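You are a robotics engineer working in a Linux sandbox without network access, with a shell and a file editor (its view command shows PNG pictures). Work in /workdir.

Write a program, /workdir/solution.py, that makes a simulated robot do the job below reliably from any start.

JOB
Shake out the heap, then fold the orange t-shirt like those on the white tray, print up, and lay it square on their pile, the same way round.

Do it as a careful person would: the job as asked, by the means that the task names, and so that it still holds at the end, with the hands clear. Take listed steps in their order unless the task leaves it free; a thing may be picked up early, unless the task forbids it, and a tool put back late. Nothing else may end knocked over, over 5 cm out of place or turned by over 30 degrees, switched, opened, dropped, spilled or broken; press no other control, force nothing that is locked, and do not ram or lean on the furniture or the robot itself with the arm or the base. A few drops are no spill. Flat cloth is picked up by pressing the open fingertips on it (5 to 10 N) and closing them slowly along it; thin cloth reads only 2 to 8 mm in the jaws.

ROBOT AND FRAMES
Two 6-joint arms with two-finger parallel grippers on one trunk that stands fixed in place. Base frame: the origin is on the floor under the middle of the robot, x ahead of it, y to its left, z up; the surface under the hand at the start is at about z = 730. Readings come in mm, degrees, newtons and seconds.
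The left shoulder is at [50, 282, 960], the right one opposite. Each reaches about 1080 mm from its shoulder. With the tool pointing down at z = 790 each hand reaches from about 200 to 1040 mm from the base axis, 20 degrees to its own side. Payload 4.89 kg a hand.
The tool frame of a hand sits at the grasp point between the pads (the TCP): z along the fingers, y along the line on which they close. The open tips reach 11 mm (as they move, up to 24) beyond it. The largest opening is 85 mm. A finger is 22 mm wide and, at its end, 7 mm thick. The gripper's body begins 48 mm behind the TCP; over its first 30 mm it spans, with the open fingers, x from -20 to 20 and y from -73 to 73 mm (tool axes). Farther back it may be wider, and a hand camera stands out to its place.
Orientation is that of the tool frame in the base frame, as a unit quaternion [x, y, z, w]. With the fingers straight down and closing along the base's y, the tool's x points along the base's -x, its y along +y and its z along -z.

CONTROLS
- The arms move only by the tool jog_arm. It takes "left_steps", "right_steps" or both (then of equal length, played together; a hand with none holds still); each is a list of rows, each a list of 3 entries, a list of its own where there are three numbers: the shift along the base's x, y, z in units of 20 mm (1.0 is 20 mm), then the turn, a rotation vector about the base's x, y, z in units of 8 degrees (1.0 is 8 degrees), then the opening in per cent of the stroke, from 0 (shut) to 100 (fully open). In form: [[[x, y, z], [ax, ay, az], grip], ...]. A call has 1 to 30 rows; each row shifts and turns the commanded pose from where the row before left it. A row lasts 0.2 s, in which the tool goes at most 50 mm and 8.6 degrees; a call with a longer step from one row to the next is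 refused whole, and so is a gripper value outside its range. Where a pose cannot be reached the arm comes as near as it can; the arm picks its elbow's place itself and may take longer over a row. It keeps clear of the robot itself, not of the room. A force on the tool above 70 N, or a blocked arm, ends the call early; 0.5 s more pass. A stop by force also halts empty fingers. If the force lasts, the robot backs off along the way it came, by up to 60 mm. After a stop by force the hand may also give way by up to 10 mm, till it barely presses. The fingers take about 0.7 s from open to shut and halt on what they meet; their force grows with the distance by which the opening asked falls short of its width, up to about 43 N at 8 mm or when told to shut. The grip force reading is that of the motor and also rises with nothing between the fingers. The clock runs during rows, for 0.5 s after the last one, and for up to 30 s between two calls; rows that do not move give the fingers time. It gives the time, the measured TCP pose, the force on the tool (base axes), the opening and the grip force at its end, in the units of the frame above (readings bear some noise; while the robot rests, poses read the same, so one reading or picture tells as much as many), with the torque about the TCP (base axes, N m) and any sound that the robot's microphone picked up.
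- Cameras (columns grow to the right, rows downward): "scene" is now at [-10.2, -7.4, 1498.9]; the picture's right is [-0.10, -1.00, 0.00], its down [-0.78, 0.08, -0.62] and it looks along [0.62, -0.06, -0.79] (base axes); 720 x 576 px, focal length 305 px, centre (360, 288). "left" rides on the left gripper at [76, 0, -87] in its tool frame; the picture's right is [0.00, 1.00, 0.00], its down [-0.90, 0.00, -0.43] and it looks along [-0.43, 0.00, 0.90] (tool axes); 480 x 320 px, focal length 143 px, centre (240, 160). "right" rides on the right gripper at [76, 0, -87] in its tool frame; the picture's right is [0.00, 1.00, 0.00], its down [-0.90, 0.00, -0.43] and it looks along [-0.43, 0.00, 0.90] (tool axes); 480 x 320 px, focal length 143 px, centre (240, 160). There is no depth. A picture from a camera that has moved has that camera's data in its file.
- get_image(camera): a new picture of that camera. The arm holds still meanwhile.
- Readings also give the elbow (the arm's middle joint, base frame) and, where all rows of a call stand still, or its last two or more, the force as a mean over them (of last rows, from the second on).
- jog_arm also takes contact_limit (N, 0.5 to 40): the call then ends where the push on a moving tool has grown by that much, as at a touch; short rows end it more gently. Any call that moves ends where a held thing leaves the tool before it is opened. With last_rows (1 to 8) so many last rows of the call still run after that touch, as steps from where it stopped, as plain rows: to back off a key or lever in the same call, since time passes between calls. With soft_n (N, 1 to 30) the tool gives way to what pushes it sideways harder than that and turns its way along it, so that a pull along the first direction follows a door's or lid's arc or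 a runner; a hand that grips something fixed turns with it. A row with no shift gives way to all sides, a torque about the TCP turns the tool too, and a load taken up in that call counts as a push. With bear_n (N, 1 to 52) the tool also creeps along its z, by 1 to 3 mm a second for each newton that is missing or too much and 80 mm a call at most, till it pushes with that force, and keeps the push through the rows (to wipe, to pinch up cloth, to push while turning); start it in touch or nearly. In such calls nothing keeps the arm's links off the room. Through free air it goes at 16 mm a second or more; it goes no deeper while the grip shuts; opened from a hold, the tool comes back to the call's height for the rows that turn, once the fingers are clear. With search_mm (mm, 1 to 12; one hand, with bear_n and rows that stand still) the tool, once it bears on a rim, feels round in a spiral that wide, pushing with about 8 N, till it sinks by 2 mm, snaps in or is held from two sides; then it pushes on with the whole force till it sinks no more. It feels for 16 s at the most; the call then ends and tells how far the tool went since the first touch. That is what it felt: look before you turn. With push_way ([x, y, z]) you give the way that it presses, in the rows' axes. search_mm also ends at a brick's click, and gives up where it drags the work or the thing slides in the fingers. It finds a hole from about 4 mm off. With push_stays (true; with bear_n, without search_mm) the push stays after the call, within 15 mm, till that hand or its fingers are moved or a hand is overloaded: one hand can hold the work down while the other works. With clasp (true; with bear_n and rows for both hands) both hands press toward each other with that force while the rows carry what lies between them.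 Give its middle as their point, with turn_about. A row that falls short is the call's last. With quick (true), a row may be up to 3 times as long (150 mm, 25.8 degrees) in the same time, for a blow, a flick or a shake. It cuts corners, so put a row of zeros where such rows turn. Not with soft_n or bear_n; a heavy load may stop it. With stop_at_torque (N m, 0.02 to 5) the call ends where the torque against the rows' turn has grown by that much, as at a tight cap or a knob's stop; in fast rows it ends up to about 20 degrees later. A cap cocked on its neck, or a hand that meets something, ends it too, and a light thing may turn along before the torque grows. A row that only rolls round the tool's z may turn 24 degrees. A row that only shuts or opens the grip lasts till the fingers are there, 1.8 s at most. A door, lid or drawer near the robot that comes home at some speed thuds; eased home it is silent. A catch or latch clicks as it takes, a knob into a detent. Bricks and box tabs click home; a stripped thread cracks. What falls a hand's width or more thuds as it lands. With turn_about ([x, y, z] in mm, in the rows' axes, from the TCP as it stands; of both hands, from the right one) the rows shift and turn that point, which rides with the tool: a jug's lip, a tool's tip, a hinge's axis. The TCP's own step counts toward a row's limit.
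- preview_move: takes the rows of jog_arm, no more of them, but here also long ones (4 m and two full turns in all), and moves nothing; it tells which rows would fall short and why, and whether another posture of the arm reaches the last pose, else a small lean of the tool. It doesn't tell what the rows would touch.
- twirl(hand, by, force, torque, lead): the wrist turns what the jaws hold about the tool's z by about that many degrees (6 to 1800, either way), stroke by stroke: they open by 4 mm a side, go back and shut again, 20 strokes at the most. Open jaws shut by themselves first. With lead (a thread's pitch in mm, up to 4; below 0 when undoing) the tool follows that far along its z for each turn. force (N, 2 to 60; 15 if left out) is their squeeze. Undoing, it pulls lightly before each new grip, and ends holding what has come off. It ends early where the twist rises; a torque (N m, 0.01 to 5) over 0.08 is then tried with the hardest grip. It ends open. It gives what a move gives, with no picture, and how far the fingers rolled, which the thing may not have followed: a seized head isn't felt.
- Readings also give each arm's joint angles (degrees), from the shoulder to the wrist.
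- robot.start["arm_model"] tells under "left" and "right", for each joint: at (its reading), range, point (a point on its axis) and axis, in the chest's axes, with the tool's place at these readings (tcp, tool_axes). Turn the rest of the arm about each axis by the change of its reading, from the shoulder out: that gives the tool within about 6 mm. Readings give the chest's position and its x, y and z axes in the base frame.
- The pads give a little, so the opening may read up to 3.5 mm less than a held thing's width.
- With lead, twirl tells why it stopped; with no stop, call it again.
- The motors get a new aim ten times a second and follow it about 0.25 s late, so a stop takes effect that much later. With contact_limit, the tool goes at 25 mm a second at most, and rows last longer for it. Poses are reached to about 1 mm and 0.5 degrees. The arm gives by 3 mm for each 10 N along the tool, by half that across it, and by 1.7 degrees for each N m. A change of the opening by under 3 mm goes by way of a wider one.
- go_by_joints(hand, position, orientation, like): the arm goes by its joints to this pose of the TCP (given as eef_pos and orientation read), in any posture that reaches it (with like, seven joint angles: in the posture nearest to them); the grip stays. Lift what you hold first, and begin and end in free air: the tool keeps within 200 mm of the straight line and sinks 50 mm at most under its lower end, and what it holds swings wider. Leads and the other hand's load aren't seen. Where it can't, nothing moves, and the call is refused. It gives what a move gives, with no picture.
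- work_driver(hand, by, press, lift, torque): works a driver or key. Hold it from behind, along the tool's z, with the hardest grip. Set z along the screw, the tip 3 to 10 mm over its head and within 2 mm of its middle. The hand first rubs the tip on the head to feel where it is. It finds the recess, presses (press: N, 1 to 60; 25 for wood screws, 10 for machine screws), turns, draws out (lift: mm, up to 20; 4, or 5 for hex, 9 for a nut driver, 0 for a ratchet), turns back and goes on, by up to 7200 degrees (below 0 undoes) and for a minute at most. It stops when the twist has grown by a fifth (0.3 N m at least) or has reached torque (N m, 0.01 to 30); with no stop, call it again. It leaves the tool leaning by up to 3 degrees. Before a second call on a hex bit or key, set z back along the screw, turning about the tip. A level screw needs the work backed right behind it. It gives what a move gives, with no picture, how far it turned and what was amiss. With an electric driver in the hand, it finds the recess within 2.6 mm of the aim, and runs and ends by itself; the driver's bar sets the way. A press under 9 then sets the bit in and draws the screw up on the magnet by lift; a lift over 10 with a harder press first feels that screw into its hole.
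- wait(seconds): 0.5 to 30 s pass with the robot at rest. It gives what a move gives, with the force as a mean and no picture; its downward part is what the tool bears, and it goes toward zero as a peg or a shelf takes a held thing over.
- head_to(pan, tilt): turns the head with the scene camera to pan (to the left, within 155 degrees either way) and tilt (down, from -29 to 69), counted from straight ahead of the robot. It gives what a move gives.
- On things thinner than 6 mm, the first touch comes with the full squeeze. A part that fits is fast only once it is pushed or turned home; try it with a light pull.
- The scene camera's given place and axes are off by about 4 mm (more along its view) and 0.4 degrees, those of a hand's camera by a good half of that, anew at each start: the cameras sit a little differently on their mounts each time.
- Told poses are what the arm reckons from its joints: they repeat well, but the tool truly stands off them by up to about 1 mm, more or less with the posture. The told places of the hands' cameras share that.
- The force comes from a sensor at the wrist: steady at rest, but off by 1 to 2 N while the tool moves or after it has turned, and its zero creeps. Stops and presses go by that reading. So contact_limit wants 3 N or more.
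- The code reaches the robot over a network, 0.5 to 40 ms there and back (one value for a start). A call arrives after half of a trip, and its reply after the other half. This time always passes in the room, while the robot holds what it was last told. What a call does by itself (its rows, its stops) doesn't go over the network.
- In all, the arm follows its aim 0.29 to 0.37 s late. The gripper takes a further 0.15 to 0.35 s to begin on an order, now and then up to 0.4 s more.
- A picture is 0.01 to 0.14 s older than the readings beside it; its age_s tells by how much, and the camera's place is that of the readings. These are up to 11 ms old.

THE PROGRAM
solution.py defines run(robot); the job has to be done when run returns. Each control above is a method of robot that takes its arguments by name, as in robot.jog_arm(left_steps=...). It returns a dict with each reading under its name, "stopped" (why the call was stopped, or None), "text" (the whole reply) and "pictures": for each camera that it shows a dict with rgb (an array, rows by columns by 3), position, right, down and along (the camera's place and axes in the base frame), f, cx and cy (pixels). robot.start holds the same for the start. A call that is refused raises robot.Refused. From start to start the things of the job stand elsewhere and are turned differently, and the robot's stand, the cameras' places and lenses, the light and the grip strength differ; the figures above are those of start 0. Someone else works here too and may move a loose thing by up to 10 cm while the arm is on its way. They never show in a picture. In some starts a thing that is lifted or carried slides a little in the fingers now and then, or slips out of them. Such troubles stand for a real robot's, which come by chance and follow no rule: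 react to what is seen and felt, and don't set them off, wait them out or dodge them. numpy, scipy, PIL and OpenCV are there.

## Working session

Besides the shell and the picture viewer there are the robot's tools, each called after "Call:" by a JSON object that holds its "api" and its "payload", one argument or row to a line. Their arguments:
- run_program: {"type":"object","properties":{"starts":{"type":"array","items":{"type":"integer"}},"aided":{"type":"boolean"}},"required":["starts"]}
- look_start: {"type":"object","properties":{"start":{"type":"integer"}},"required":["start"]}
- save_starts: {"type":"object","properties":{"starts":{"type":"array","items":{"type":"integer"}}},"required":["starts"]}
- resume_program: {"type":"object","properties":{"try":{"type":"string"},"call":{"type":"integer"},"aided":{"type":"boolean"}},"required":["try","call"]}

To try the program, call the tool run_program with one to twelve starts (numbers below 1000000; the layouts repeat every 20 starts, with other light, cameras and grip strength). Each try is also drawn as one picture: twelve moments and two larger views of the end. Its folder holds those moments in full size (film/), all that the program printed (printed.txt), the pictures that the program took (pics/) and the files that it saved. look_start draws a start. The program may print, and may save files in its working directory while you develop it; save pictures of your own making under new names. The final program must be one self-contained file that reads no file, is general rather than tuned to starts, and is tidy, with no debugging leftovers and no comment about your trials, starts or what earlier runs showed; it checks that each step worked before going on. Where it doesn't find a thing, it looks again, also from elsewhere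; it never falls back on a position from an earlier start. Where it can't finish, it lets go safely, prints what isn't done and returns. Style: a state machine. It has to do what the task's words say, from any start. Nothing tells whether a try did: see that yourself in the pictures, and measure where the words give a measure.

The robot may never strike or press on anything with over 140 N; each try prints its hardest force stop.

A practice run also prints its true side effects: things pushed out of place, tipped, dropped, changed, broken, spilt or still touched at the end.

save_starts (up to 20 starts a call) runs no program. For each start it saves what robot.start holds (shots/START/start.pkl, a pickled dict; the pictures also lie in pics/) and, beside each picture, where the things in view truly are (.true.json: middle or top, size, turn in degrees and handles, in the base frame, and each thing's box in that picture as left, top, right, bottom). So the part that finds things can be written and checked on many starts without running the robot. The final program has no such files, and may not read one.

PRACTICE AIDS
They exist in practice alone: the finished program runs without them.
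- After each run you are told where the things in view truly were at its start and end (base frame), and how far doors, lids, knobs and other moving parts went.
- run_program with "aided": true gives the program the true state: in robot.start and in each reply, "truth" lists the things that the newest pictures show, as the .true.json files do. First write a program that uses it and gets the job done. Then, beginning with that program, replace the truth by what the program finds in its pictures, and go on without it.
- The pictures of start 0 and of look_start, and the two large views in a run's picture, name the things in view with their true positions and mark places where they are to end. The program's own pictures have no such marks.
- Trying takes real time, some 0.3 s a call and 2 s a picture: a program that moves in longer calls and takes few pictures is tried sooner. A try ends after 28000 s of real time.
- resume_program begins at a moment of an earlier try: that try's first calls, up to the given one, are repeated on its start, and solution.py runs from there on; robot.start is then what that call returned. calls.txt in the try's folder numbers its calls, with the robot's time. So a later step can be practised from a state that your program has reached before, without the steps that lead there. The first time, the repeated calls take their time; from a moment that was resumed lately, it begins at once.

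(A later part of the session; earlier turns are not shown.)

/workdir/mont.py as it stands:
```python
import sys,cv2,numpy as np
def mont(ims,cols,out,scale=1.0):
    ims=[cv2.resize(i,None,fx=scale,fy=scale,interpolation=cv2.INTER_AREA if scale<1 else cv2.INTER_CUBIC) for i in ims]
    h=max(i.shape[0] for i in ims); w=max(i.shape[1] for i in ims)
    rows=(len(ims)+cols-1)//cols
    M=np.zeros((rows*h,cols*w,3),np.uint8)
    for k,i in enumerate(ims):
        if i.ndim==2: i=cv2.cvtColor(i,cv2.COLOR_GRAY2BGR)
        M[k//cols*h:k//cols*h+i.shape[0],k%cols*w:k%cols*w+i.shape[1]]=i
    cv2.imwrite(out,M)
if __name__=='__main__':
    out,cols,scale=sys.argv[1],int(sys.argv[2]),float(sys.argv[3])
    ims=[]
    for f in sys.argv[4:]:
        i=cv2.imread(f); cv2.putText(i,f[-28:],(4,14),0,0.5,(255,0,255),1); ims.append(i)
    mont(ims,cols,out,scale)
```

```bash
cd /workdir; sed -n 830,1100p solution.py
```

```text
        self.tilt = TILT
        self.done = False

    @property
    def size(self):
        """The width and length to fold to."""
        return self.place.pile.size + SOFT_EDGE

    @property
    def leeway(self):
        """The checks grow milder each time they have turned the work down."""
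        return min(1 + 0.1 * self.rejections, 1.6)

    @property
    def seconds_left(self):
        return MOST_SECONDS - self.hands.reading["clock"] + self.robot.start["clock"]

    def reject(self, collar, angle, z):
        """Turns down a fold whose collar lies there, at that height."""
        self.rejections += 1
        self.collar = Frame(collar, angle), z
        return self.unfold

    def lay_on_stage(self, span, askew=0.0):
        ahead, aside = self.place.stage
        centre = max(ahead - 150, 375), aside + 3 * askew
        self.hands.lay_down(ends(centre, 90 - askew, span), unit(180 - askew), 440)

    def folded_box(self, z, turn):
        angle = self.shirt.frame.angle
        patch = self.place.shirt_from_above(self.seen.middle, z, 370, wrap(angle + 90))
        if patch is None:
            raise Setback("the shirt is not where it was seen")
        return Box(patch, angle + turn)

    def survey(self):
        """Finds the pile and the shirt from the head, looking round if need be."""
        place = self.place
        self.hands.move(PARKED)
        for pan, tilt in GLANCES:
            picture = self.hands.picture("scene")
            place.follow_pile(picture)
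            self.seen = place.pile and place.shirt_in(picture)
            if self.seen:
                return self.step if self.mishaps < 3 else self.inspect
            self.robot.head_to(pan=pan, tilt=tilt)
        if place.pile is None:
            raise Setback("the pile or the heap is not in sight")
        return self.check

    def inspect(self):
        """Decides by the shirt's outline whether it can be folded, or must be smoothed or spread again."""
        place, heaped = self.place, self.seen.area < HEAP_AREA
        z, height = (TABLE_Z + 15, 420) if heaped else (TABLE_Z + 4, 620)
        patch = place.shirt_from_above(self.seen.middle, z, height)
        if patch is None:
            return self.check
        fit = self.shirt = ShirtFit(patch)
        if fit.patch.logo is None and fit.overlap > 0.78 and place.is_laid_out(fit.frame) and self.mishaps < 3:
            if self.strokes[-1:] == ["hem"] and fit.lies_flat(self.leeway):
                self.sides = [1, -1]
                return self.fold_side
            if fit.gap("sleeve") < 45 * self.leeway:
                if not self.strokes:
                    return self.smooth_shoulders
                if self.strokes.count("hem") < 2 and fit.gap("corner") < (35 if "hem" in self.strokes else 60):
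                    return self.smooth_hem
            self.rejections += 1
            self.tilt = np.clip(self.tilt + (2 if fit.gap("corner", -1) > fit.gap("collar") else -2), 8, 18)
        for self.hold in holds_for(fit, self.spreads):
            if (self.hold.suits_arms() and place.has_room(self.hold.points, 15)
                    and not any(map(self.hold.is_like, self.failed_holds))
                    and self.hands.can_reach(*self.hold.approach(), stance(self.hold.points, TABLE_Z + 10, 50))):
                return self.shake_out
        self.failed_holds = []
        return self.check

    def shake_out(self):
        """Lifts the shirt by two places on its edge, draws it taut, shakes it and lays it out."""
        hold, hands, place = self.hold, self.hands, self.place
        heaped, last = hold.kind == "rim", hold.kind == "right side"
        self.failed_holds.append(hold)
        self.step, self.strokes = self.inspect, []
        points = place.find_corners(hold) + hold.inward * [[18 if last else 25], [25]]
        line = Frame(points.mean(0), heading(points[0] - points[1]))
        span, width = max(length(points[0] - points[1]), 150), 38 if last else 42
        into = np.sign(hold.inward.sum(0) @ line.across) * line.across * (not heaped)
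        hands.pinch(stance(ends(line.origin, line.angle, span), TABLE_Z + (4 if heaped else 0.5), opening(width)),
                    into * width / 2)
        span = hands.shake(place.stage - (20, 0), span, *((342, self.tilt) if last else (540, 0)))
        if last:
            sleeve, hem = place.layout.world(np.array([HALF_SHAPE["sleeve"], HALF_SHAPE["hem"]]) - [(37, 0), (37, 18)])
            edge = heading(sleeve - hem)
            hands.lay_down(ends((sleeve + hem) / 2, edge, span), unit(edge - 90 + self.tilt), 460, drag=20, lean=30)
        else:
            self.lay_on_stage(span, 15 * heaped)
        self.spreads.append(hold.kind)
        self.failed_holds, self.mishaps = [], 0
        return self.survey

    def smooth_shoulders(self):
        """Draws the shoulders along the table, which pulls a tuck out of the hem."""
        frame = self.shirt.frame
        self.strokes.append("shoulders")
        for v in range(15, 75, 10):
            goals = frame.world([[130, v], [-130, v]])
            if self.place.has_room(goals, 40):
                break
        self.hands.stroke(frame.world([[125, 85], [-125, 85]]), goals, frame.angle + 90, SPLAY)
        return self.survey

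    def smooth_hem(self):
        """Draws the hem along the table, which pulls pleats out of the body and a tuck out of the collar."""
        fit, place = self.shirt, self.place
        frame, sides = fit.frame, np.array([[1, 1], [-1, 1]])
        self.strokes.append("hem")
        points = place.find_corners(hem_hold(fit)) - (sides * (22, 20)) @ frame.axes
        missing = max(fit.gaps[PARTS["collar"]].max() - 8, 0)
        wanted = max(12 + 1.5 * missing, -place.layout.local(frame.origin)[1])
        for beyond in np.arange(min(wanted, 85), -20, -5):
            goals = frame.world(sides * (SHIRT_HALF_WIDTH - 20, SHIRT_LENGTH - 20 + beyond))
            if place.has_room(goals, 20) and place.has_room(frame.world(BEYOND_HEM + (0, beyond / 2))):
                break
        self.hands.stroke(points, goals, frame.angle + 90)
        return self.survey

    def fold_side(self):
        """Turns one side with its sleeve over onto the back, half the pile's width from the collar's middle."""
        side, frame, hands = self.sides.pop(0), self.shirt.frame, self.hands
        hold, out, line = side_hold(self.shirt, side), side * frame.across, frame.angle + 180
        corners = self.place.find_corners(hold)
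        if length(corners - hold.corners).min() > 18:
            raise Setback("the shirt has moved")
        u, v = frame.local(corners).T
        depth = np.array([40.0, 32.0])
        u = np.maximum(side * u, SHIRT_HALF_WIDTH - 8) - depth
        anchors, half_open = frame.world(np.c_[side * u, v - (0, 18)]), np.outer(depth / 2 + 1, out)
        hands.pinch(stance(anchors + half_open, TABLE_Z + 0.5, opening(depth + 2), line), -half_open)
        flap = u - self.size[0] / 2 + (0.5, -1) - side * (self.shirt.collar_offset() + COLLAR_DRIFT)
        over = flap + (10, 12)

        def at(inward, height, lean):
            return stance(anchors - np.outer(inward, out), TABLE_Z + height, 0, line, lean * out)

        hands.move(at(over, 0.9 * over + 8, FOLD_LEAN / 2), at(2 * over - 9, 28, FOLD_LEAN),
                   at(2 * flap - 9, np.array([24, 19]), FOLD_LEAN), step=30.0)
        hands.check_hold()
        hands.let_go(-out, 22)
        if self.sides:
            return self.fold_side
        self.step = self.fold_half
        return self.survey

    def fold_half(self):
        """Carries the shoulders of the strip over to its hem, so that the print comes up."""
        hands, strip = self.hands, self.folded_box(TABLE_Z + 10, 0)
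        (wide, long), way = strip.size, strip.frame.along
        if abs(wide - self.size[0]) > 17 * self.leeway or long < SHIRT_LENGTH - 35 * self.leeway or strip.fill < 0.88:
            return self.reject(strip.corners[:2].mean(0), strip.frame.angle, TABLE_Z + 3)
        depth, width = 50.0, 44.0
        anchors = strip.frame.world([[side * (wide / 2 - 26), depth - long / 2] for side in (1, -1)])
        hands.pinch(stance(anchors - width / 2 * way, TABLE_Z + 3, opening(width), splay=SPLAY), width / 2 * way)
        flap = max(self.size[1] + 17, long / 2 + 12) - depth

        def at(onward, height, lean):
            return stance(anchors + onward * way, TABLE_Z + height, 0, lean=-lean * way, splay=SPLAY)

        hands.move(at(flap, 0.95 * flap + 8, FOLD_LEAN / 2), at(2 * flap - 5, 55, FOLD_LEAN),
                   at(2 * flap + 8, 28, FOLD_LEAN), step=30.0)
        hands.check_hold()
        hands.let_go(way, 30)
        self.step = self.stack
        return self.survey

    def stack(self):
        """Lifts the folded shirt by its fold and lays it on the pile, collar first."""
        hands, place = self.hands, self.place
        packet = self.folded_box(TABLE_Z + 18, 180)
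        if not packet.is_like(place.pile, self.size, self.leeway):
            return self.reject(packet.corners[:2].mean(0), packet.frame.angle, TABLE_Z + 3)
        (wide, long), way = packet.size, -packet.frame.along
        depth, width = 36.0, 44.0
        grips = np.array([[side * (wide / 2 - 28), long / 2 - depth] for side in (-1, 1)])
        anchors, hang = packet.frame.world(grips), long - depth + 15
        hands.pinch(stance(anchors - width / 2 * way, TABLE_Z + 4, opening(width), splay=SPLAY), width / 2 * way)
        onward = place.pile.frame.along
        end = stance(place.pile.frame.world(grips + (0, 12)), place.pile_z + 28, 0, lean=28 * onward, splay=SPLAY)
        start = stance(end[:, XY] - (hang + 35) * onward, place.pile_z + hang + 20, 0, splay=SPLAY)
        raised, over = stance(anchors + 0.9 * hang * way, TABLE_Z + hang + 20, 0, splay=SPLAY), shifted(start, up=40)
        hands.move(raised, shifted(raised, up=over[0, Z] - raised[0, Z]), over, over, over, step=35.0)
        hands.check_hold()
        shift = place.pile_shift()
        place.pile.move(shift)
        hands.move(shifted(over, shift), shifted(start, shift), shifted(end, shift), step=25.0)
        opened, slack = shifted(hands.now(), up=3, grip=40), np.outer([4, -4], place.pile.frame.across)
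        hands.move(opened, opened, shifted(opened, slack - 15 * onward, 45), shifted(opened, -70 * onward, 150))
        return self.check

    def check(self):
        """Looks at the pile: the shirt lies square on it, lies on it badly, or is not there."""
        place, pile = self.place, self.place.pile
        top, z = place.measure_pile(pile.frame.origin) or (None, None)
        if top and z < place.pile_z + 8 and abs(top.size - pile.size).max() < 10:
            raise Setback("the shirt is neither within reach nor on the pile")
        just_laid = bool(top) and self.step == self.stack
        self.done = just_laid and 8 < z - place.pile_z < 45 and top.covers(pile, self.size)
        if self.done or self.seconds_left < 500:
            return self.finish
        collar = pile.frame.local(top.patch.logo)[1] - COLLAR_TO_LOGO if just_laid else -32
        collar = pile.frame.world((0, np.clip(collar, -pile.size[1] / 2 - 3, 0)))
        return self.reject(collar, pile.frame.angle, place.pile_z + 10)

    def unfold(self):
        """Lifts a badly folded or badly laid shirt by its shoulders and shakes it out, to start afresh."""
        (collar, z), hands = self.collar, self.hands
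        self.step, self.strokes = self.inspect, []
        points = sorted(collar.world([[-85, 32], [85, 32]]), key=lambda point: -point[1])
        hands.pinch(stance(points, z, opening(40), splay=SPLAY))
        hands.move(shifted(hands.now(), up=150))
        self.lay_on_stage(hands.shake(self.place.stage - (20, 0), 170, 170, 0))
        self.spreads.append("rim")
        return self.survey

    def recover(self):
        """Lays down what the hands have lifted, or opens them where they are, and draws them clear."""
        hands, now = self.hands, self.hands.now()
        self.mishaps += 1
        if hands.holding().any() and now[:, Z].max() > TABLE_Z + 55:
            self.step, self.strokes = self.inspect, []
            hands.move(shifted(now, up=max(HIGH_Z - 100 - now[:, Z].max(), 0)))
            self.lay_on_stage(max(length(np.subtract(*now[:, XY])), 200))
            return self.survey
        return self.release

    def release(self):
        now = self.hands.now()
        opened = shifted(now, up=5, grip=np.maximum(now[:, GRIP], 50))
        self.hands.move(opened, shifted(opened, up=max(HOVER_Z + 90 - now[:, Z].min(), 30)))
        return self.survey

    def finish(self):
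        self.hands.move(PARKED)

    def report(self):
        if self.done:
            return "Done: the shirt is folded and lies square on the pile."
        if self.step == self.stack:
            return "Not done: the shirt is folded but does not lie square on the pile."
        return "Not done: the shirt is not folded and not laid on the pile."


def run(robot):
    job = Job(robot)
    state, setbacks = job.survey, 0
    while state and setbacks < MOST_SETBACKS + 4:
        if state == job.survey and (setbacks >= MOST_SETBACKS or job.seconds_left < 0):
            state = job.finish
        try:
            state = state()
        except (Setback, robot.Refused) as setback:
            print(f"{state.__name__}: {setback}")
            state, setbacks = job.release if state == job.recover else job.recover, setbacks + 1
    print(job.report())
```

```bash
cd /workdir; cat st.py pk.py insp.py build.sh mk.sh xr.sh; ls runs/042_start135 runs/042_start135/pics; cat runs/042_start135/printed.txt; cat runs/042_start135/calls.txt | cut -c1-120
```

```text
"""st.py RUN...: every strip"""
import sys
from off import *
from multiprocessing import Pool
def one(d):
    fs=sorted(glob.glob(d+'/pics/*_left.png'),key=lambda f:int(f.split('/')[-1].split('_')[0])); out=[]
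    for f in fs:
        j=json.load(open(f[:-4]+'.json')); x,y,h=(j.get('camera') if isinstance(j.get('camera'),dict) else j)['position']
        if abs(h-1108.5)<3 and y>-100:
            p=load(f); pa=View(p,740).patches(MAP_XY[...,1]>-200)
            if not pa: continue
            b=Box(pa[0],-70)
            if b.size[1]<400: continue
            uv=np.stack(np.meshgrid(np.arange(-130,130,1.15),np.arange(-265,275,1.15)),-1)
            px=project(p,np.dstack([b.frame.world(uv),np.full(uv.shape[:2],740)])).astype(np.float32)
            im=cv2.remap(p['rgb'],px,None,cv2.INTER_CUBIC)[...,::-1].copy(); im=np.clip(im*(190/np.median(im[100:400,60:160,2])),0,255).astype(np.uint8)
            cv2.putText(im,'%s %dx%d'%(d.split('start')[1],*b.size),(3,12),0,0.45,(255,0,0),1); out.append(im)
    return out
if __name__=='__main__':
    mont([x for r in Pool(6).map(one,[d for r in sys.argv[1:] for d in sorted(glob.glob(f'runs/{r}_start*'))]) for x in r],9,'v/a.png',0.9)
"""pk.py RUN...: the gate values of every packet"""
import sys
from off import *
from multiprocessing import Pool
def one(d):
    fs=sorted(glob.glob(d+'/pics/*_right.png')+glob.glob(d+'/pics/*_left.png'),key=lambda f:int(f.split('/')[-1].split('_')[0]))
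    def pos(f):
        j=json.load(open(f[:-4]+'.json')); return (j.get('camera') if isinstance(j.get('camera'),dict) else j)['position']
    s=int(d.split('start')[1]); near=np.array(true_pile(s)['centre'][:2]); R=[f for f in fs if f.endswith('right.png') and int(f.split('/')[-1][:3])>2][:2]
    z=790; P=[load(f) for f in R]; z=meeting_point([p['position'] for p in P],[[*printed_patch(p,z,near).logo,z] for p in P])[2]
    pile=printed_box(printed_patch(P[1],z-8,near)); size=pile.size+SOFT_EDGE; out=[]
    for f in fs:
        x,y,h=pos(f)
        if f.endswith('left.png') and abs(h-1117)<3 and y>-150:
            v=View(load(f),748); pa=v.patches(MAP_XY[...,1]>-200)
            if not pa or pa[0].logo is None: continue
            b=Box(pa[0],110); fc=b.logo[1]+b.size[1]/2-pile.logo[1]-pile.size[1]/2
            e=[*(b.size-size+(0,4))/(17,21),b.logo[0]/14,(fc+20)/22,*b.stick_out/(14,24,14,14)]
            t='%d pile %d x %d z%d  pk %d x %d\nerr %s f %.2f'%(s,*pile.size,z,*b.size,' '.join('%.2f'%k for k in e),b.fill)+' %s'%b.is_like(pile,size,1.0)
            out.append((t,draw(v,b.frame.origin,(180,180),[(b.corners,(255,255,0))],(),t,1.6)))
    return out
if __name__=='__main__':
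    R=[x for r in Pool(6).map(one,[d for r in sys.argv[1:] for d in sorted(glob.glob(f'runs/{r}_start*'))]) for x in r]
    for t,i in R: print(t.replace('\n',' '))
    mont([i for t,i in R],6,'v/a.png',1.0)
"""insp.py DIR: all top views of the shirt"""
import sys
from off import *
from multiprocessing import Pool
def one(f):
    p=load(f); z=734; v=View(p,z); P=v.patches((MAP_XY[...,1]>-230))
    if not P: return None
    fit=ShirtFit(P[0]); g={n:[int(fit.gap(n,sd)) for sd in (1,-1)] for n in PARTS}
    text='%s h%d ov %.2f A %d logo %d\nco%s sl%s\nfl%s cr%s h%s'%(f.split('/')[-1][:4],p['position'][2],fit.overlap,fit.patch.area/1000,fit.patch.logo is not None,*g.values())
    return draw(v,fit.patch.middle+(25,0),(325,330),[(fit.frame.world(SHAPE),(255,255,0))] if fit.overlap>0.66 else [],(),text.replace(', ',','),0.8)
if __name__=='__main__':
    fs=[]
    for d in sys.argv[1:]:
        for f in sorted(glob.glob(d+'/pics/*_right.png')+glob.glob(d+'/pics/*_left.png'),key=lambda f:int(f.split('/')[-1].split('_')[0]))[2:]:
            j=json.load(open(f[:-4]+'.json')); j=j.get('camera') if isinstance(j.get('camera'),dict) else j
            x,y,z=j['position']
            if j['along'][2]<-0.85 and y>-230 and (abs(z-1353)<6 or abs(z-1164)<4 or (f.endswith('left.png') and (abs(z-1108)<3 or abs(z-1117)<3))): fs.append(f)
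    ims=[i for i in Pool(6).map(one,fs) if i is not None]; print(len(ims)); mont(ims,7,'v/a.png',1.0)
#!/bin/sh
cd /workdir
if [ "$1" = final ]; then cat src/[a-f]_*.py > solution.py; else cat src/[a-f]_*.py src/z_dbg.py src/zz_var.py > solution.py; fi
python3 -m py_compile solution.py && wc -l solution.py
#!/bin/sh
# mk.sh 'python statements'
cd /workdir; cat xp/r0.py > xp/r2.py; printf '\n\ndef run(robot):\n    %s\n' "$1" >> xp/r2.py; ./xr.sh xp/r2.py; date +%X
#!/bin/sh
# xr.sh file : final source with another run()
cd /workdir; cat src/[a-f]_*.py > solution.py; cat "$1" >> solution.py; python3 -m py_compile solution.py
runs/042_start135:
calls.txt
film
film.png
pics
printed.txt
solution.py

runs/042_start135/pics:
000_left.json
000_left.png
000_right.json
000_right.png
000_scene.json
000_scene.png
002_scene.json
002_scene.png
004_right.json
004_right.png
006_right.json
006_right.png
009_left.json
009_left.png
012_left.json
012_left.png
013_right.json
013_right.png
036_scene.json
036_scene.png
038_left.json
038_left.png
042_left.json
042_left.png
043_right.json
043_right.png
067_scene.json
067_scene.png
069_left.json
069_left.png
073_left.json
073_left.png
074_right.json
074_right.png
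087_scene.json
087_scene.png
089_left.json
089_left.png
096_scene.json
096_scene.png
098_left.json
098_left.png
101_left.json
101_left.png
102_right.json
102_right.png
109_scene.json
109_scene.png
111_left.json
111_left.png
113_left.json
113_left.png
114_right.json
114_right.png
125_left.json
125_left.png
126_right.json
126_right.png
135_scene.json
135_scene.png
137_left.json
137_left.png
145_scene.json
145_scene.png
147_left.json
147_left.png
153_left.json
153_left.png
154_right.json
154_right.png
159_right.json
159_right.png
161_right.json
161_right.png
Done: the shirt is folded and lies square on the pile.
1 2.8 s jog_arm
2 2.8 s get_image
3 5.7 s jog_arm
4 5.7 s get_image
5 7.2 s jog_arm
6 7.2 s get_image
7 10.3 s jog_arm
8 10.3 s get_image
9 10.4 s preview_move
10 13.4 s jog_arm
11 13.4 s get_image
12 13.4 s get_image
13 15.5 s jog_arm
14 16.6 s jog_arm
15 17.4 s jog_arm
16 26.5 s jog_arm
17 30.3 s jog_arm
18 31.1 s jog_arm
19 31.9 s jog_arm
20 32.9 s jog_arm
21 33.8 s jog_arm
22 34.6 s jog_arm
23 35.4 s jog_arm
24 37.4 s jog_arm
25 41.3 s jog_arm
26 45.1 s jog_arm
27 48.5 s jog_arm
28 51.3 s jog_arm
29 51.3 s get_image
30 54.4 s jog_arm
31 54.4 s get_image
32 54.5 s preview_move
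33 57.9 s jog_arm
34 57.9 s get_image
35 57.9 s get_image
36 60.0 s jog_arm
37 61.0 s jog_arm
38 61.8 s jog_arm
39 64.0 s jog_arm
40 68.7 s jog_arm
41 69.7 s jog_arm
42 70.6 s jog_arm
43 71.4 s jog_arm
44 72.2 s jog_arm
45 73.1 s jog_arm
46 73.9 s jog_arm
47 74.7 s jog_arm
48 75.5 s jog_arm
49 78.3 s jog_arm
50 81.2 s jog_arm
51 85.9 s jog_arm
52 89.2 s jog_arm
53 91.6 s jog_arm
54 91.7 s get_image
55 94.6 s jog_arm
56 94.6 s get_image
57 94.7 s preview_move
58 98.3 s jog_arm
59 98.4 s get_image
60 98.4 s get_image
61 100.3 s jog_arm
62 101.3 s jog_arm
63 103.4 s jog_arm
64 107.0 s jog_arm
65 109.8 s jog_arm
66 113.1 s jog_arm
67 116.9 s jog_arm
68 120.2 s jog_arm
69 123.4 s jog_arm
70 123.4 s get_image
71 127.2 s jog_arm
72 127.2 s get_image
73 132.2 s jog_arm
74 133.2 s jog_arm
75 136.3 s jog_arm
76 140.1 s jog_arm
77 140.1 s get_image
78 143.0 s jog_arm
79 143.1 s get_image
80 148.4 s jog_arm
81 148.4 s get_image
82 148.4 s get_image
83 150.3 s jog_arm
84 151.4 s jog_arm
85 152.2 s jog_arm
86 155.0 s jog_arm
87 158.2 s jog_arm
88 158.2 s get_image
89 161.3 s jog_arm
90 161.3 s get_image
91 164.8 s jog_arm
92 164.8 s get_image
93 164.8 s get_image
94 166.9 s jog_arm
95 167.9 s jog_arm
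96 168.8 s jog_arm
97 169.6 s jog_arm
98 171.7 s jog_arm
99 175.1 s jog_arm
100 177.5 s jog_arm
101 180.1 s jog_arm
102 180.1 s get_image
103 180.1 s get_image
104 181.8 s jog_arm
105 182.8 s jog_arm
106 183.7 s jog_arm
107 185.8 s jog_arm
108 189.2 s jog_arm
109 191.7 s jog_arm
110 194.2 s jog_arm
111 194.2 s get_image
112 197.7 s jog_arm
113 197.7 s get_image
114 203.2 s jog_arm
115 204.2 s jog_arm
116 207.1 s jog_arm
117 211.7 s jog_arm
118 213.6 s jog_arm
119 217.6 s jog_arm
120 217.6 s get_image
121 221.2 s jog_arm
122 221.2 s get_image
123 226.6 s jog_arm
124 227.7 s jog_arm
125 230.3 s jog_arm
126 236.0 s jog_arm
127 236.0 s get_image
128 236.0 s get_image
129 239.9 s jog_arm
130 241.9 s jog_arm
131 245.7 s jog_arm
132 245.7 s get_image
133 247.4 s jog_arm
134 247.4 s get_image
135 250.2 s jog_arm
```

```bash
cd /workdir; python3 st.py 042; cp v/a.png v/strips042.png; python3 pk.py 042; cp v/a.png v/pk042.png; python3 - <<'E'
import cv2,numpy as np
d='/workdir/runs/042_start135/pics/'
ims=[cv2.resize(cv2.imread(d+n+'.png'),None,fx=1.7,fy=1.7,interpolation=cv2.INTER_CUBIC) for n in ('137_left','147_left','159_right','161_right')]
cv2.imwrite('/workdir/v/b.png',np.vstack([np.hstack(ims[:2]),np.hstack(ims[2:])]))
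E
```

```text
120 pile 205 x 223 z792  pk 204 x 244 err -0.22 0.25 -0.21 0.06 0.94 0.19 0.14 0.16 f 0.93 True
122 pile 206 x 225 z795  pk 206 x 244 err -0.18 0.20 -0.58 0.06 0.28 0.39 0.12 0.22 f 0.94 True
123 pile 205 x 224 z791  pk 198 x 242 err -0.62 0.12 0.22 -0.08 0.22 0.27 0.16 0.15 f 0.94 True
124 pile 206 x 224 z789  pk 208 x 243 err -0.04 0.17 -0.28 -0.39 0.42 0.35 0.34 0.05 f 0.93 True
125 pile 207 x 224 z796  pk 204 x 241 err -0.32 0.07 -0.31 -0.61 0.13 0.32 0.30 0.10 f 0.93 True
127 pile 207 x 226 z791  pk 213 x 242 err 0.16 0.07 -0.21 -0.20 0.34 0.35 0.22 0.10 f 0.93 True
128 pile 207 x 226 z789  pk 202 x 240 err -0.49 -0.04 0.20 -0.05 0.10 0.17 0.14 0.21 f 0.95 True
129 pile 208 x 226 z783  pk 208 x 242 err -0.17 0.03 -0.14 0.07 0.23 0.25 0.07 0.10 f 0.95 True
131 pile 206 x 224 z790  pk 204 x 240 err -0.29 0.05 0.02 0.19 0.17 0.22 0.41 0.09 f 0.94 True
133 pile 207 x 225 z788  pk 208 x 237 err -0.12 -0.12 -0.10 -0.10 0.25 0.34 0.06 0.27 f 0.93 True
134 pile 205 x 223 z796  pk 203 x 248 err -0.30 0.48 -0.42 0.39 0.19 0.39 0.35 0.20 f 0.93 True
135 pile 206 x 224 z788  pk 218 x 235 err 0.56 -0.20 -0.94 -0.19 0.21 0.32 0.34 0.13 f 0.93 True
```

View /workdir/v/strips042.png

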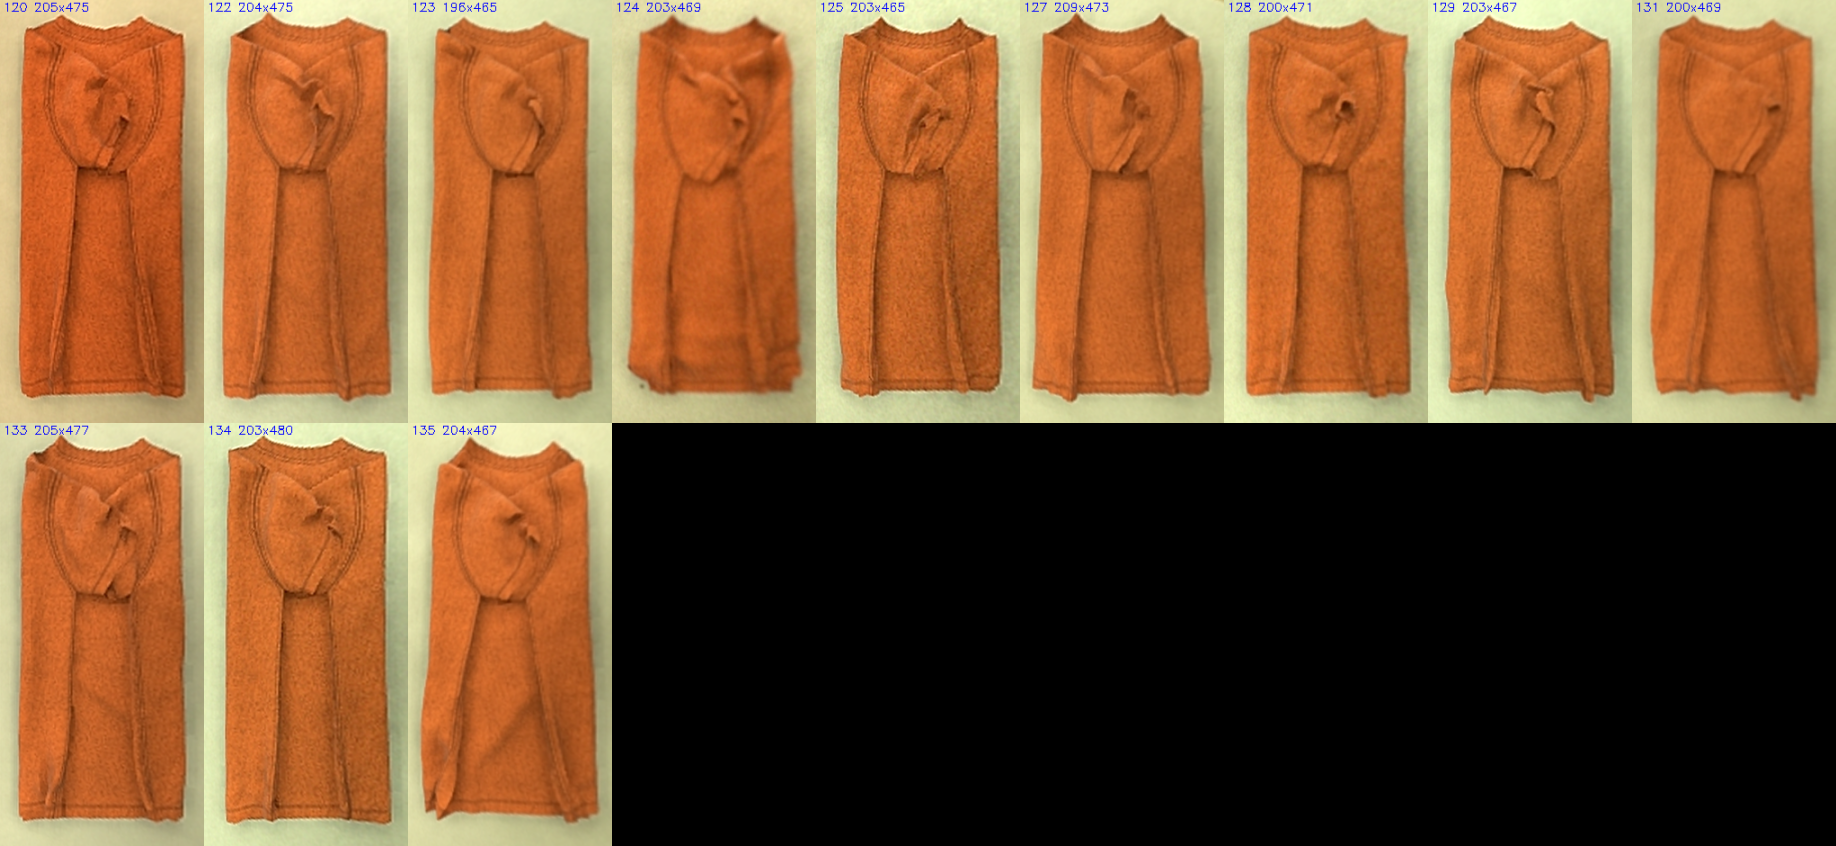

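View /workdir/v/b.png

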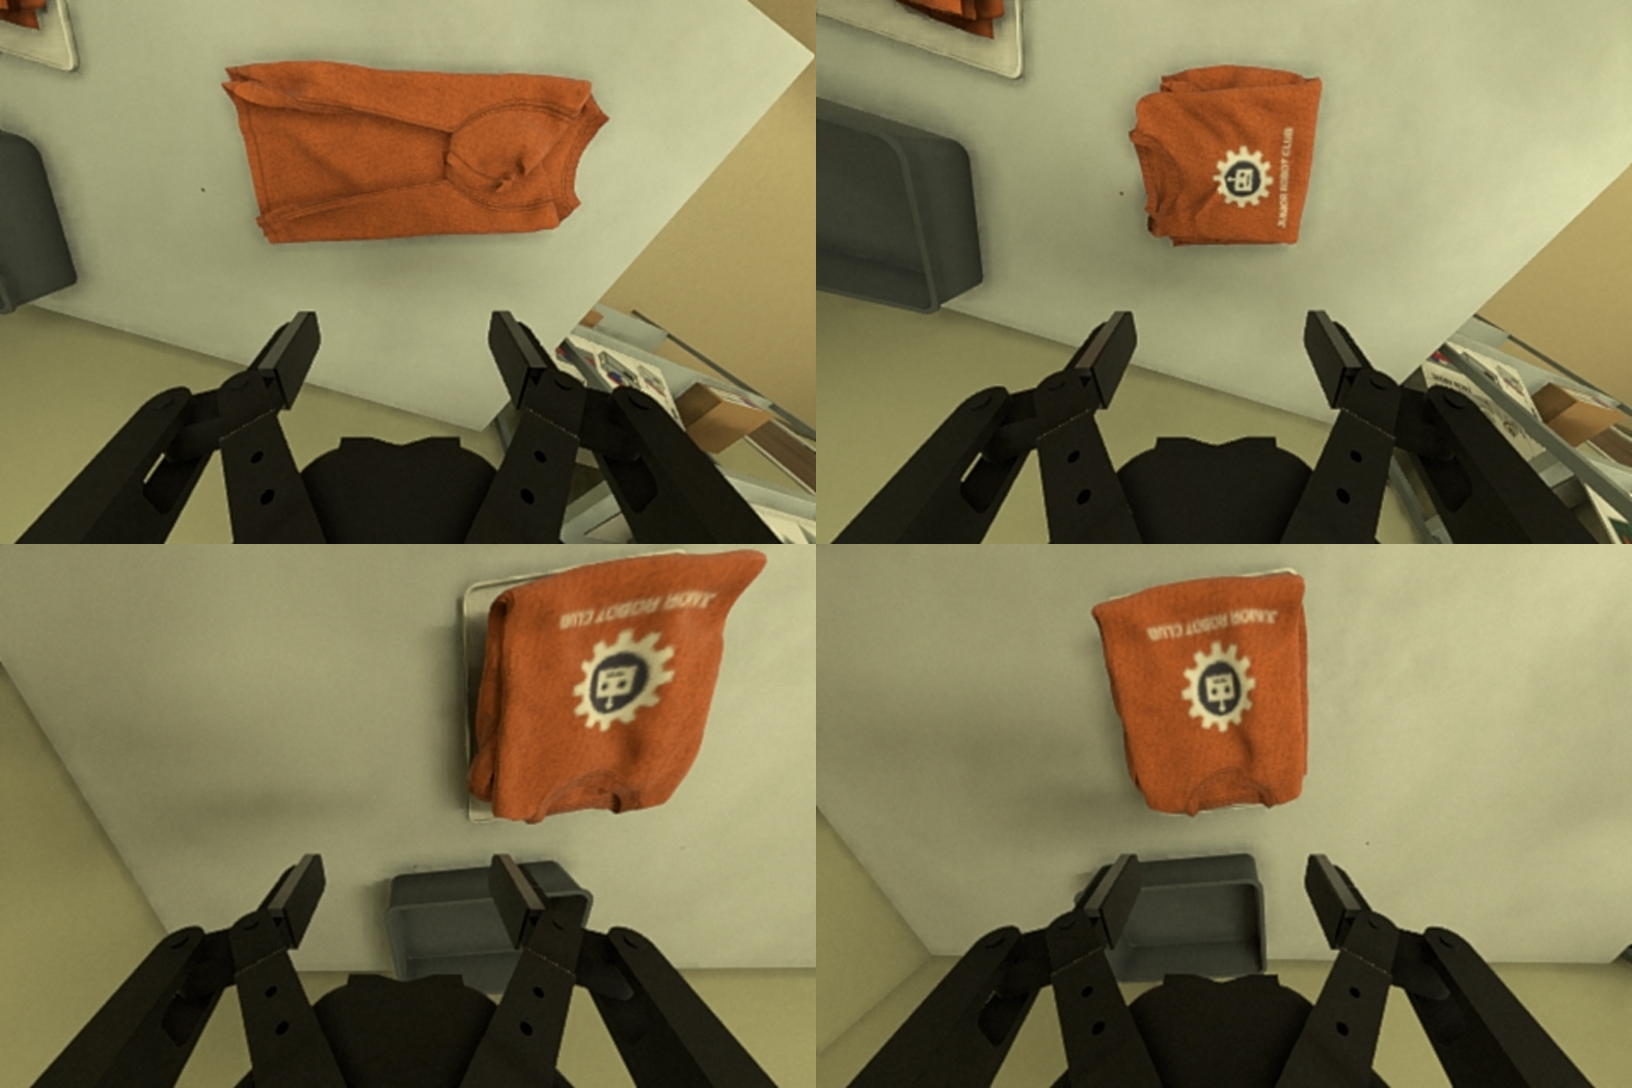

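```bash
cd /workdir; python3 - <<'E'
import cv2,numpy as np
d='/workdir/runs/042_start135/pics/'
ims=[cv2.resize(cv2.imread(d+n+'.png'),None,fx=1.35,fy=1.35,interpolation=cv2.INTER_CUBIC) for n in ('111_left','113_left','114_right','098_left','125_left','126_right')]
cv2.imwrite('/workdir/v/b.png',np.vstack([np.hstack(ims[:3]),np.hstack(ims[3:])]))
E
python3 insp.py runs/042_start135; python3 st.py 025 041; cp v/a.png v/strips025.png; python3 insp.py runs/042_start135; cat off.py; cat xp/r0.py
```

```text
8
8
import glob,json,re,cv2,numpy as np
from mont import mont
G={}
exec(''.join(open(f).read() for f in sorted(glob.glob('/workdir/src/[a-f]_*.py'))),G)
globals().update({k:v for k,v in G.items() if not k.startswith('__')})
def load(path):
    p=json.load(open(path[:-4]+'.json')); p=p.get('camera',p) if isinstance(p.get('camera'),dict) else p
    p={k:(np.array(v,float) if isinstance(v,list) else v) for k,v in p.items()}
    p['rgb']=cv2.imread(path)[...,::-1].copy()
    if 'scene' not in path:
        row,column=np.indices(p['rgb'].shape[:2]); below,aside=row-p['cy'],abs(column-p['cx'])
        p['clear']=((below<16)|(below<62)&(aside>105)).astype(np.uint8)
    return p
def draw(view,centre,half=(300,330),lines=(),dots=(),text='',scale=1.0):
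    im=np.ascontiguousarray(np.clip(view.rgb,0,255).astype(np.uint8)[...,::-1])
    im=cv2.resize(im,None,fx=scale,fy=scale,interpolation=cv2.INTER_CUBIC)
    px=lambda p: np.round((to_cell(p)+0.5)*scale-0.5).astype(np.int32)
    for l,c in lines: cv2.polylines(im,[px(l)],True,c,1)
    for d,c in dots: cv2.circle(im,tuple(px(d).tolist()),3,c,-1)
    c=px(centre); h=(np.array(half)/CELL*scale).astype(int)
    im=cv2.getRectSubPix(im,(2*int(h[1]),2*int(h[0])),(float(c[0]),float(c[1])))[::-1,::-1].copy()
    for k,t in enumerate(text.split('\n')): cv2.putText(im,t,(3,12+13*k),0,0.42,(255,0,0),1)
    return im
def true_pile(s):
    T=json.load(open(f'/workdir/shots/{s%20}/pics/000_scene.true.json'))['things']
    return max([t for t in T if t['name'].startswith('folded')],key=lambda t:t['centre'][2])


def show(rd):
    print(rd["clock"], (rd["stopped"] or "")[:50], *[(h[0], rd[h + "_eef_pos"], rd[h + "_opening"], rd[h + "_gripper_force"], rd[h + "_wrist_force"]) for h in HANDS], flush=True)


def row(robot, l, r, n=1, shift=(0, 0, 0)):
    mk = lambda g: [[[s / 20 for s in shift], [0, 0, 0], g / 0.85]] * n
    rd = robot.jog_arm(left_steps=mk(l), right_steps=mk(r))
    show(rd)
    return rd


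def plan(robot, width=22):
    h = Hands(robot)
    h.grips = np.zeros(2)
    now = h.now()
    way = -now[0, LEAN] / length(now[0, LEAN])
    opened = shifted(now, grip=opening(width))
    clear = shifted(opened, 25 * way, 4)
    return h.rows([opened, clear, shifted(clear, 10 * way, 50), shifted(clear, 10 * way, 130)], ROW_STEP, ROW_TURN)


def go(robot, width, way_steps, step=48.0):
    h = Hands(robot)
    h.grips = np.zeros(2)
    now = h.now()
    way = -now[0, LEAN] / length(now[0, LEAN])
    opened = shifted(now, grip=opening(width))
    l, r = h.rows([opened] + [shifted(opened, a * way, u) for a, u in way_steps], step, ROW_TURN)
    show(robot.jog_arm(left_steps=l, right_steps=r))
```

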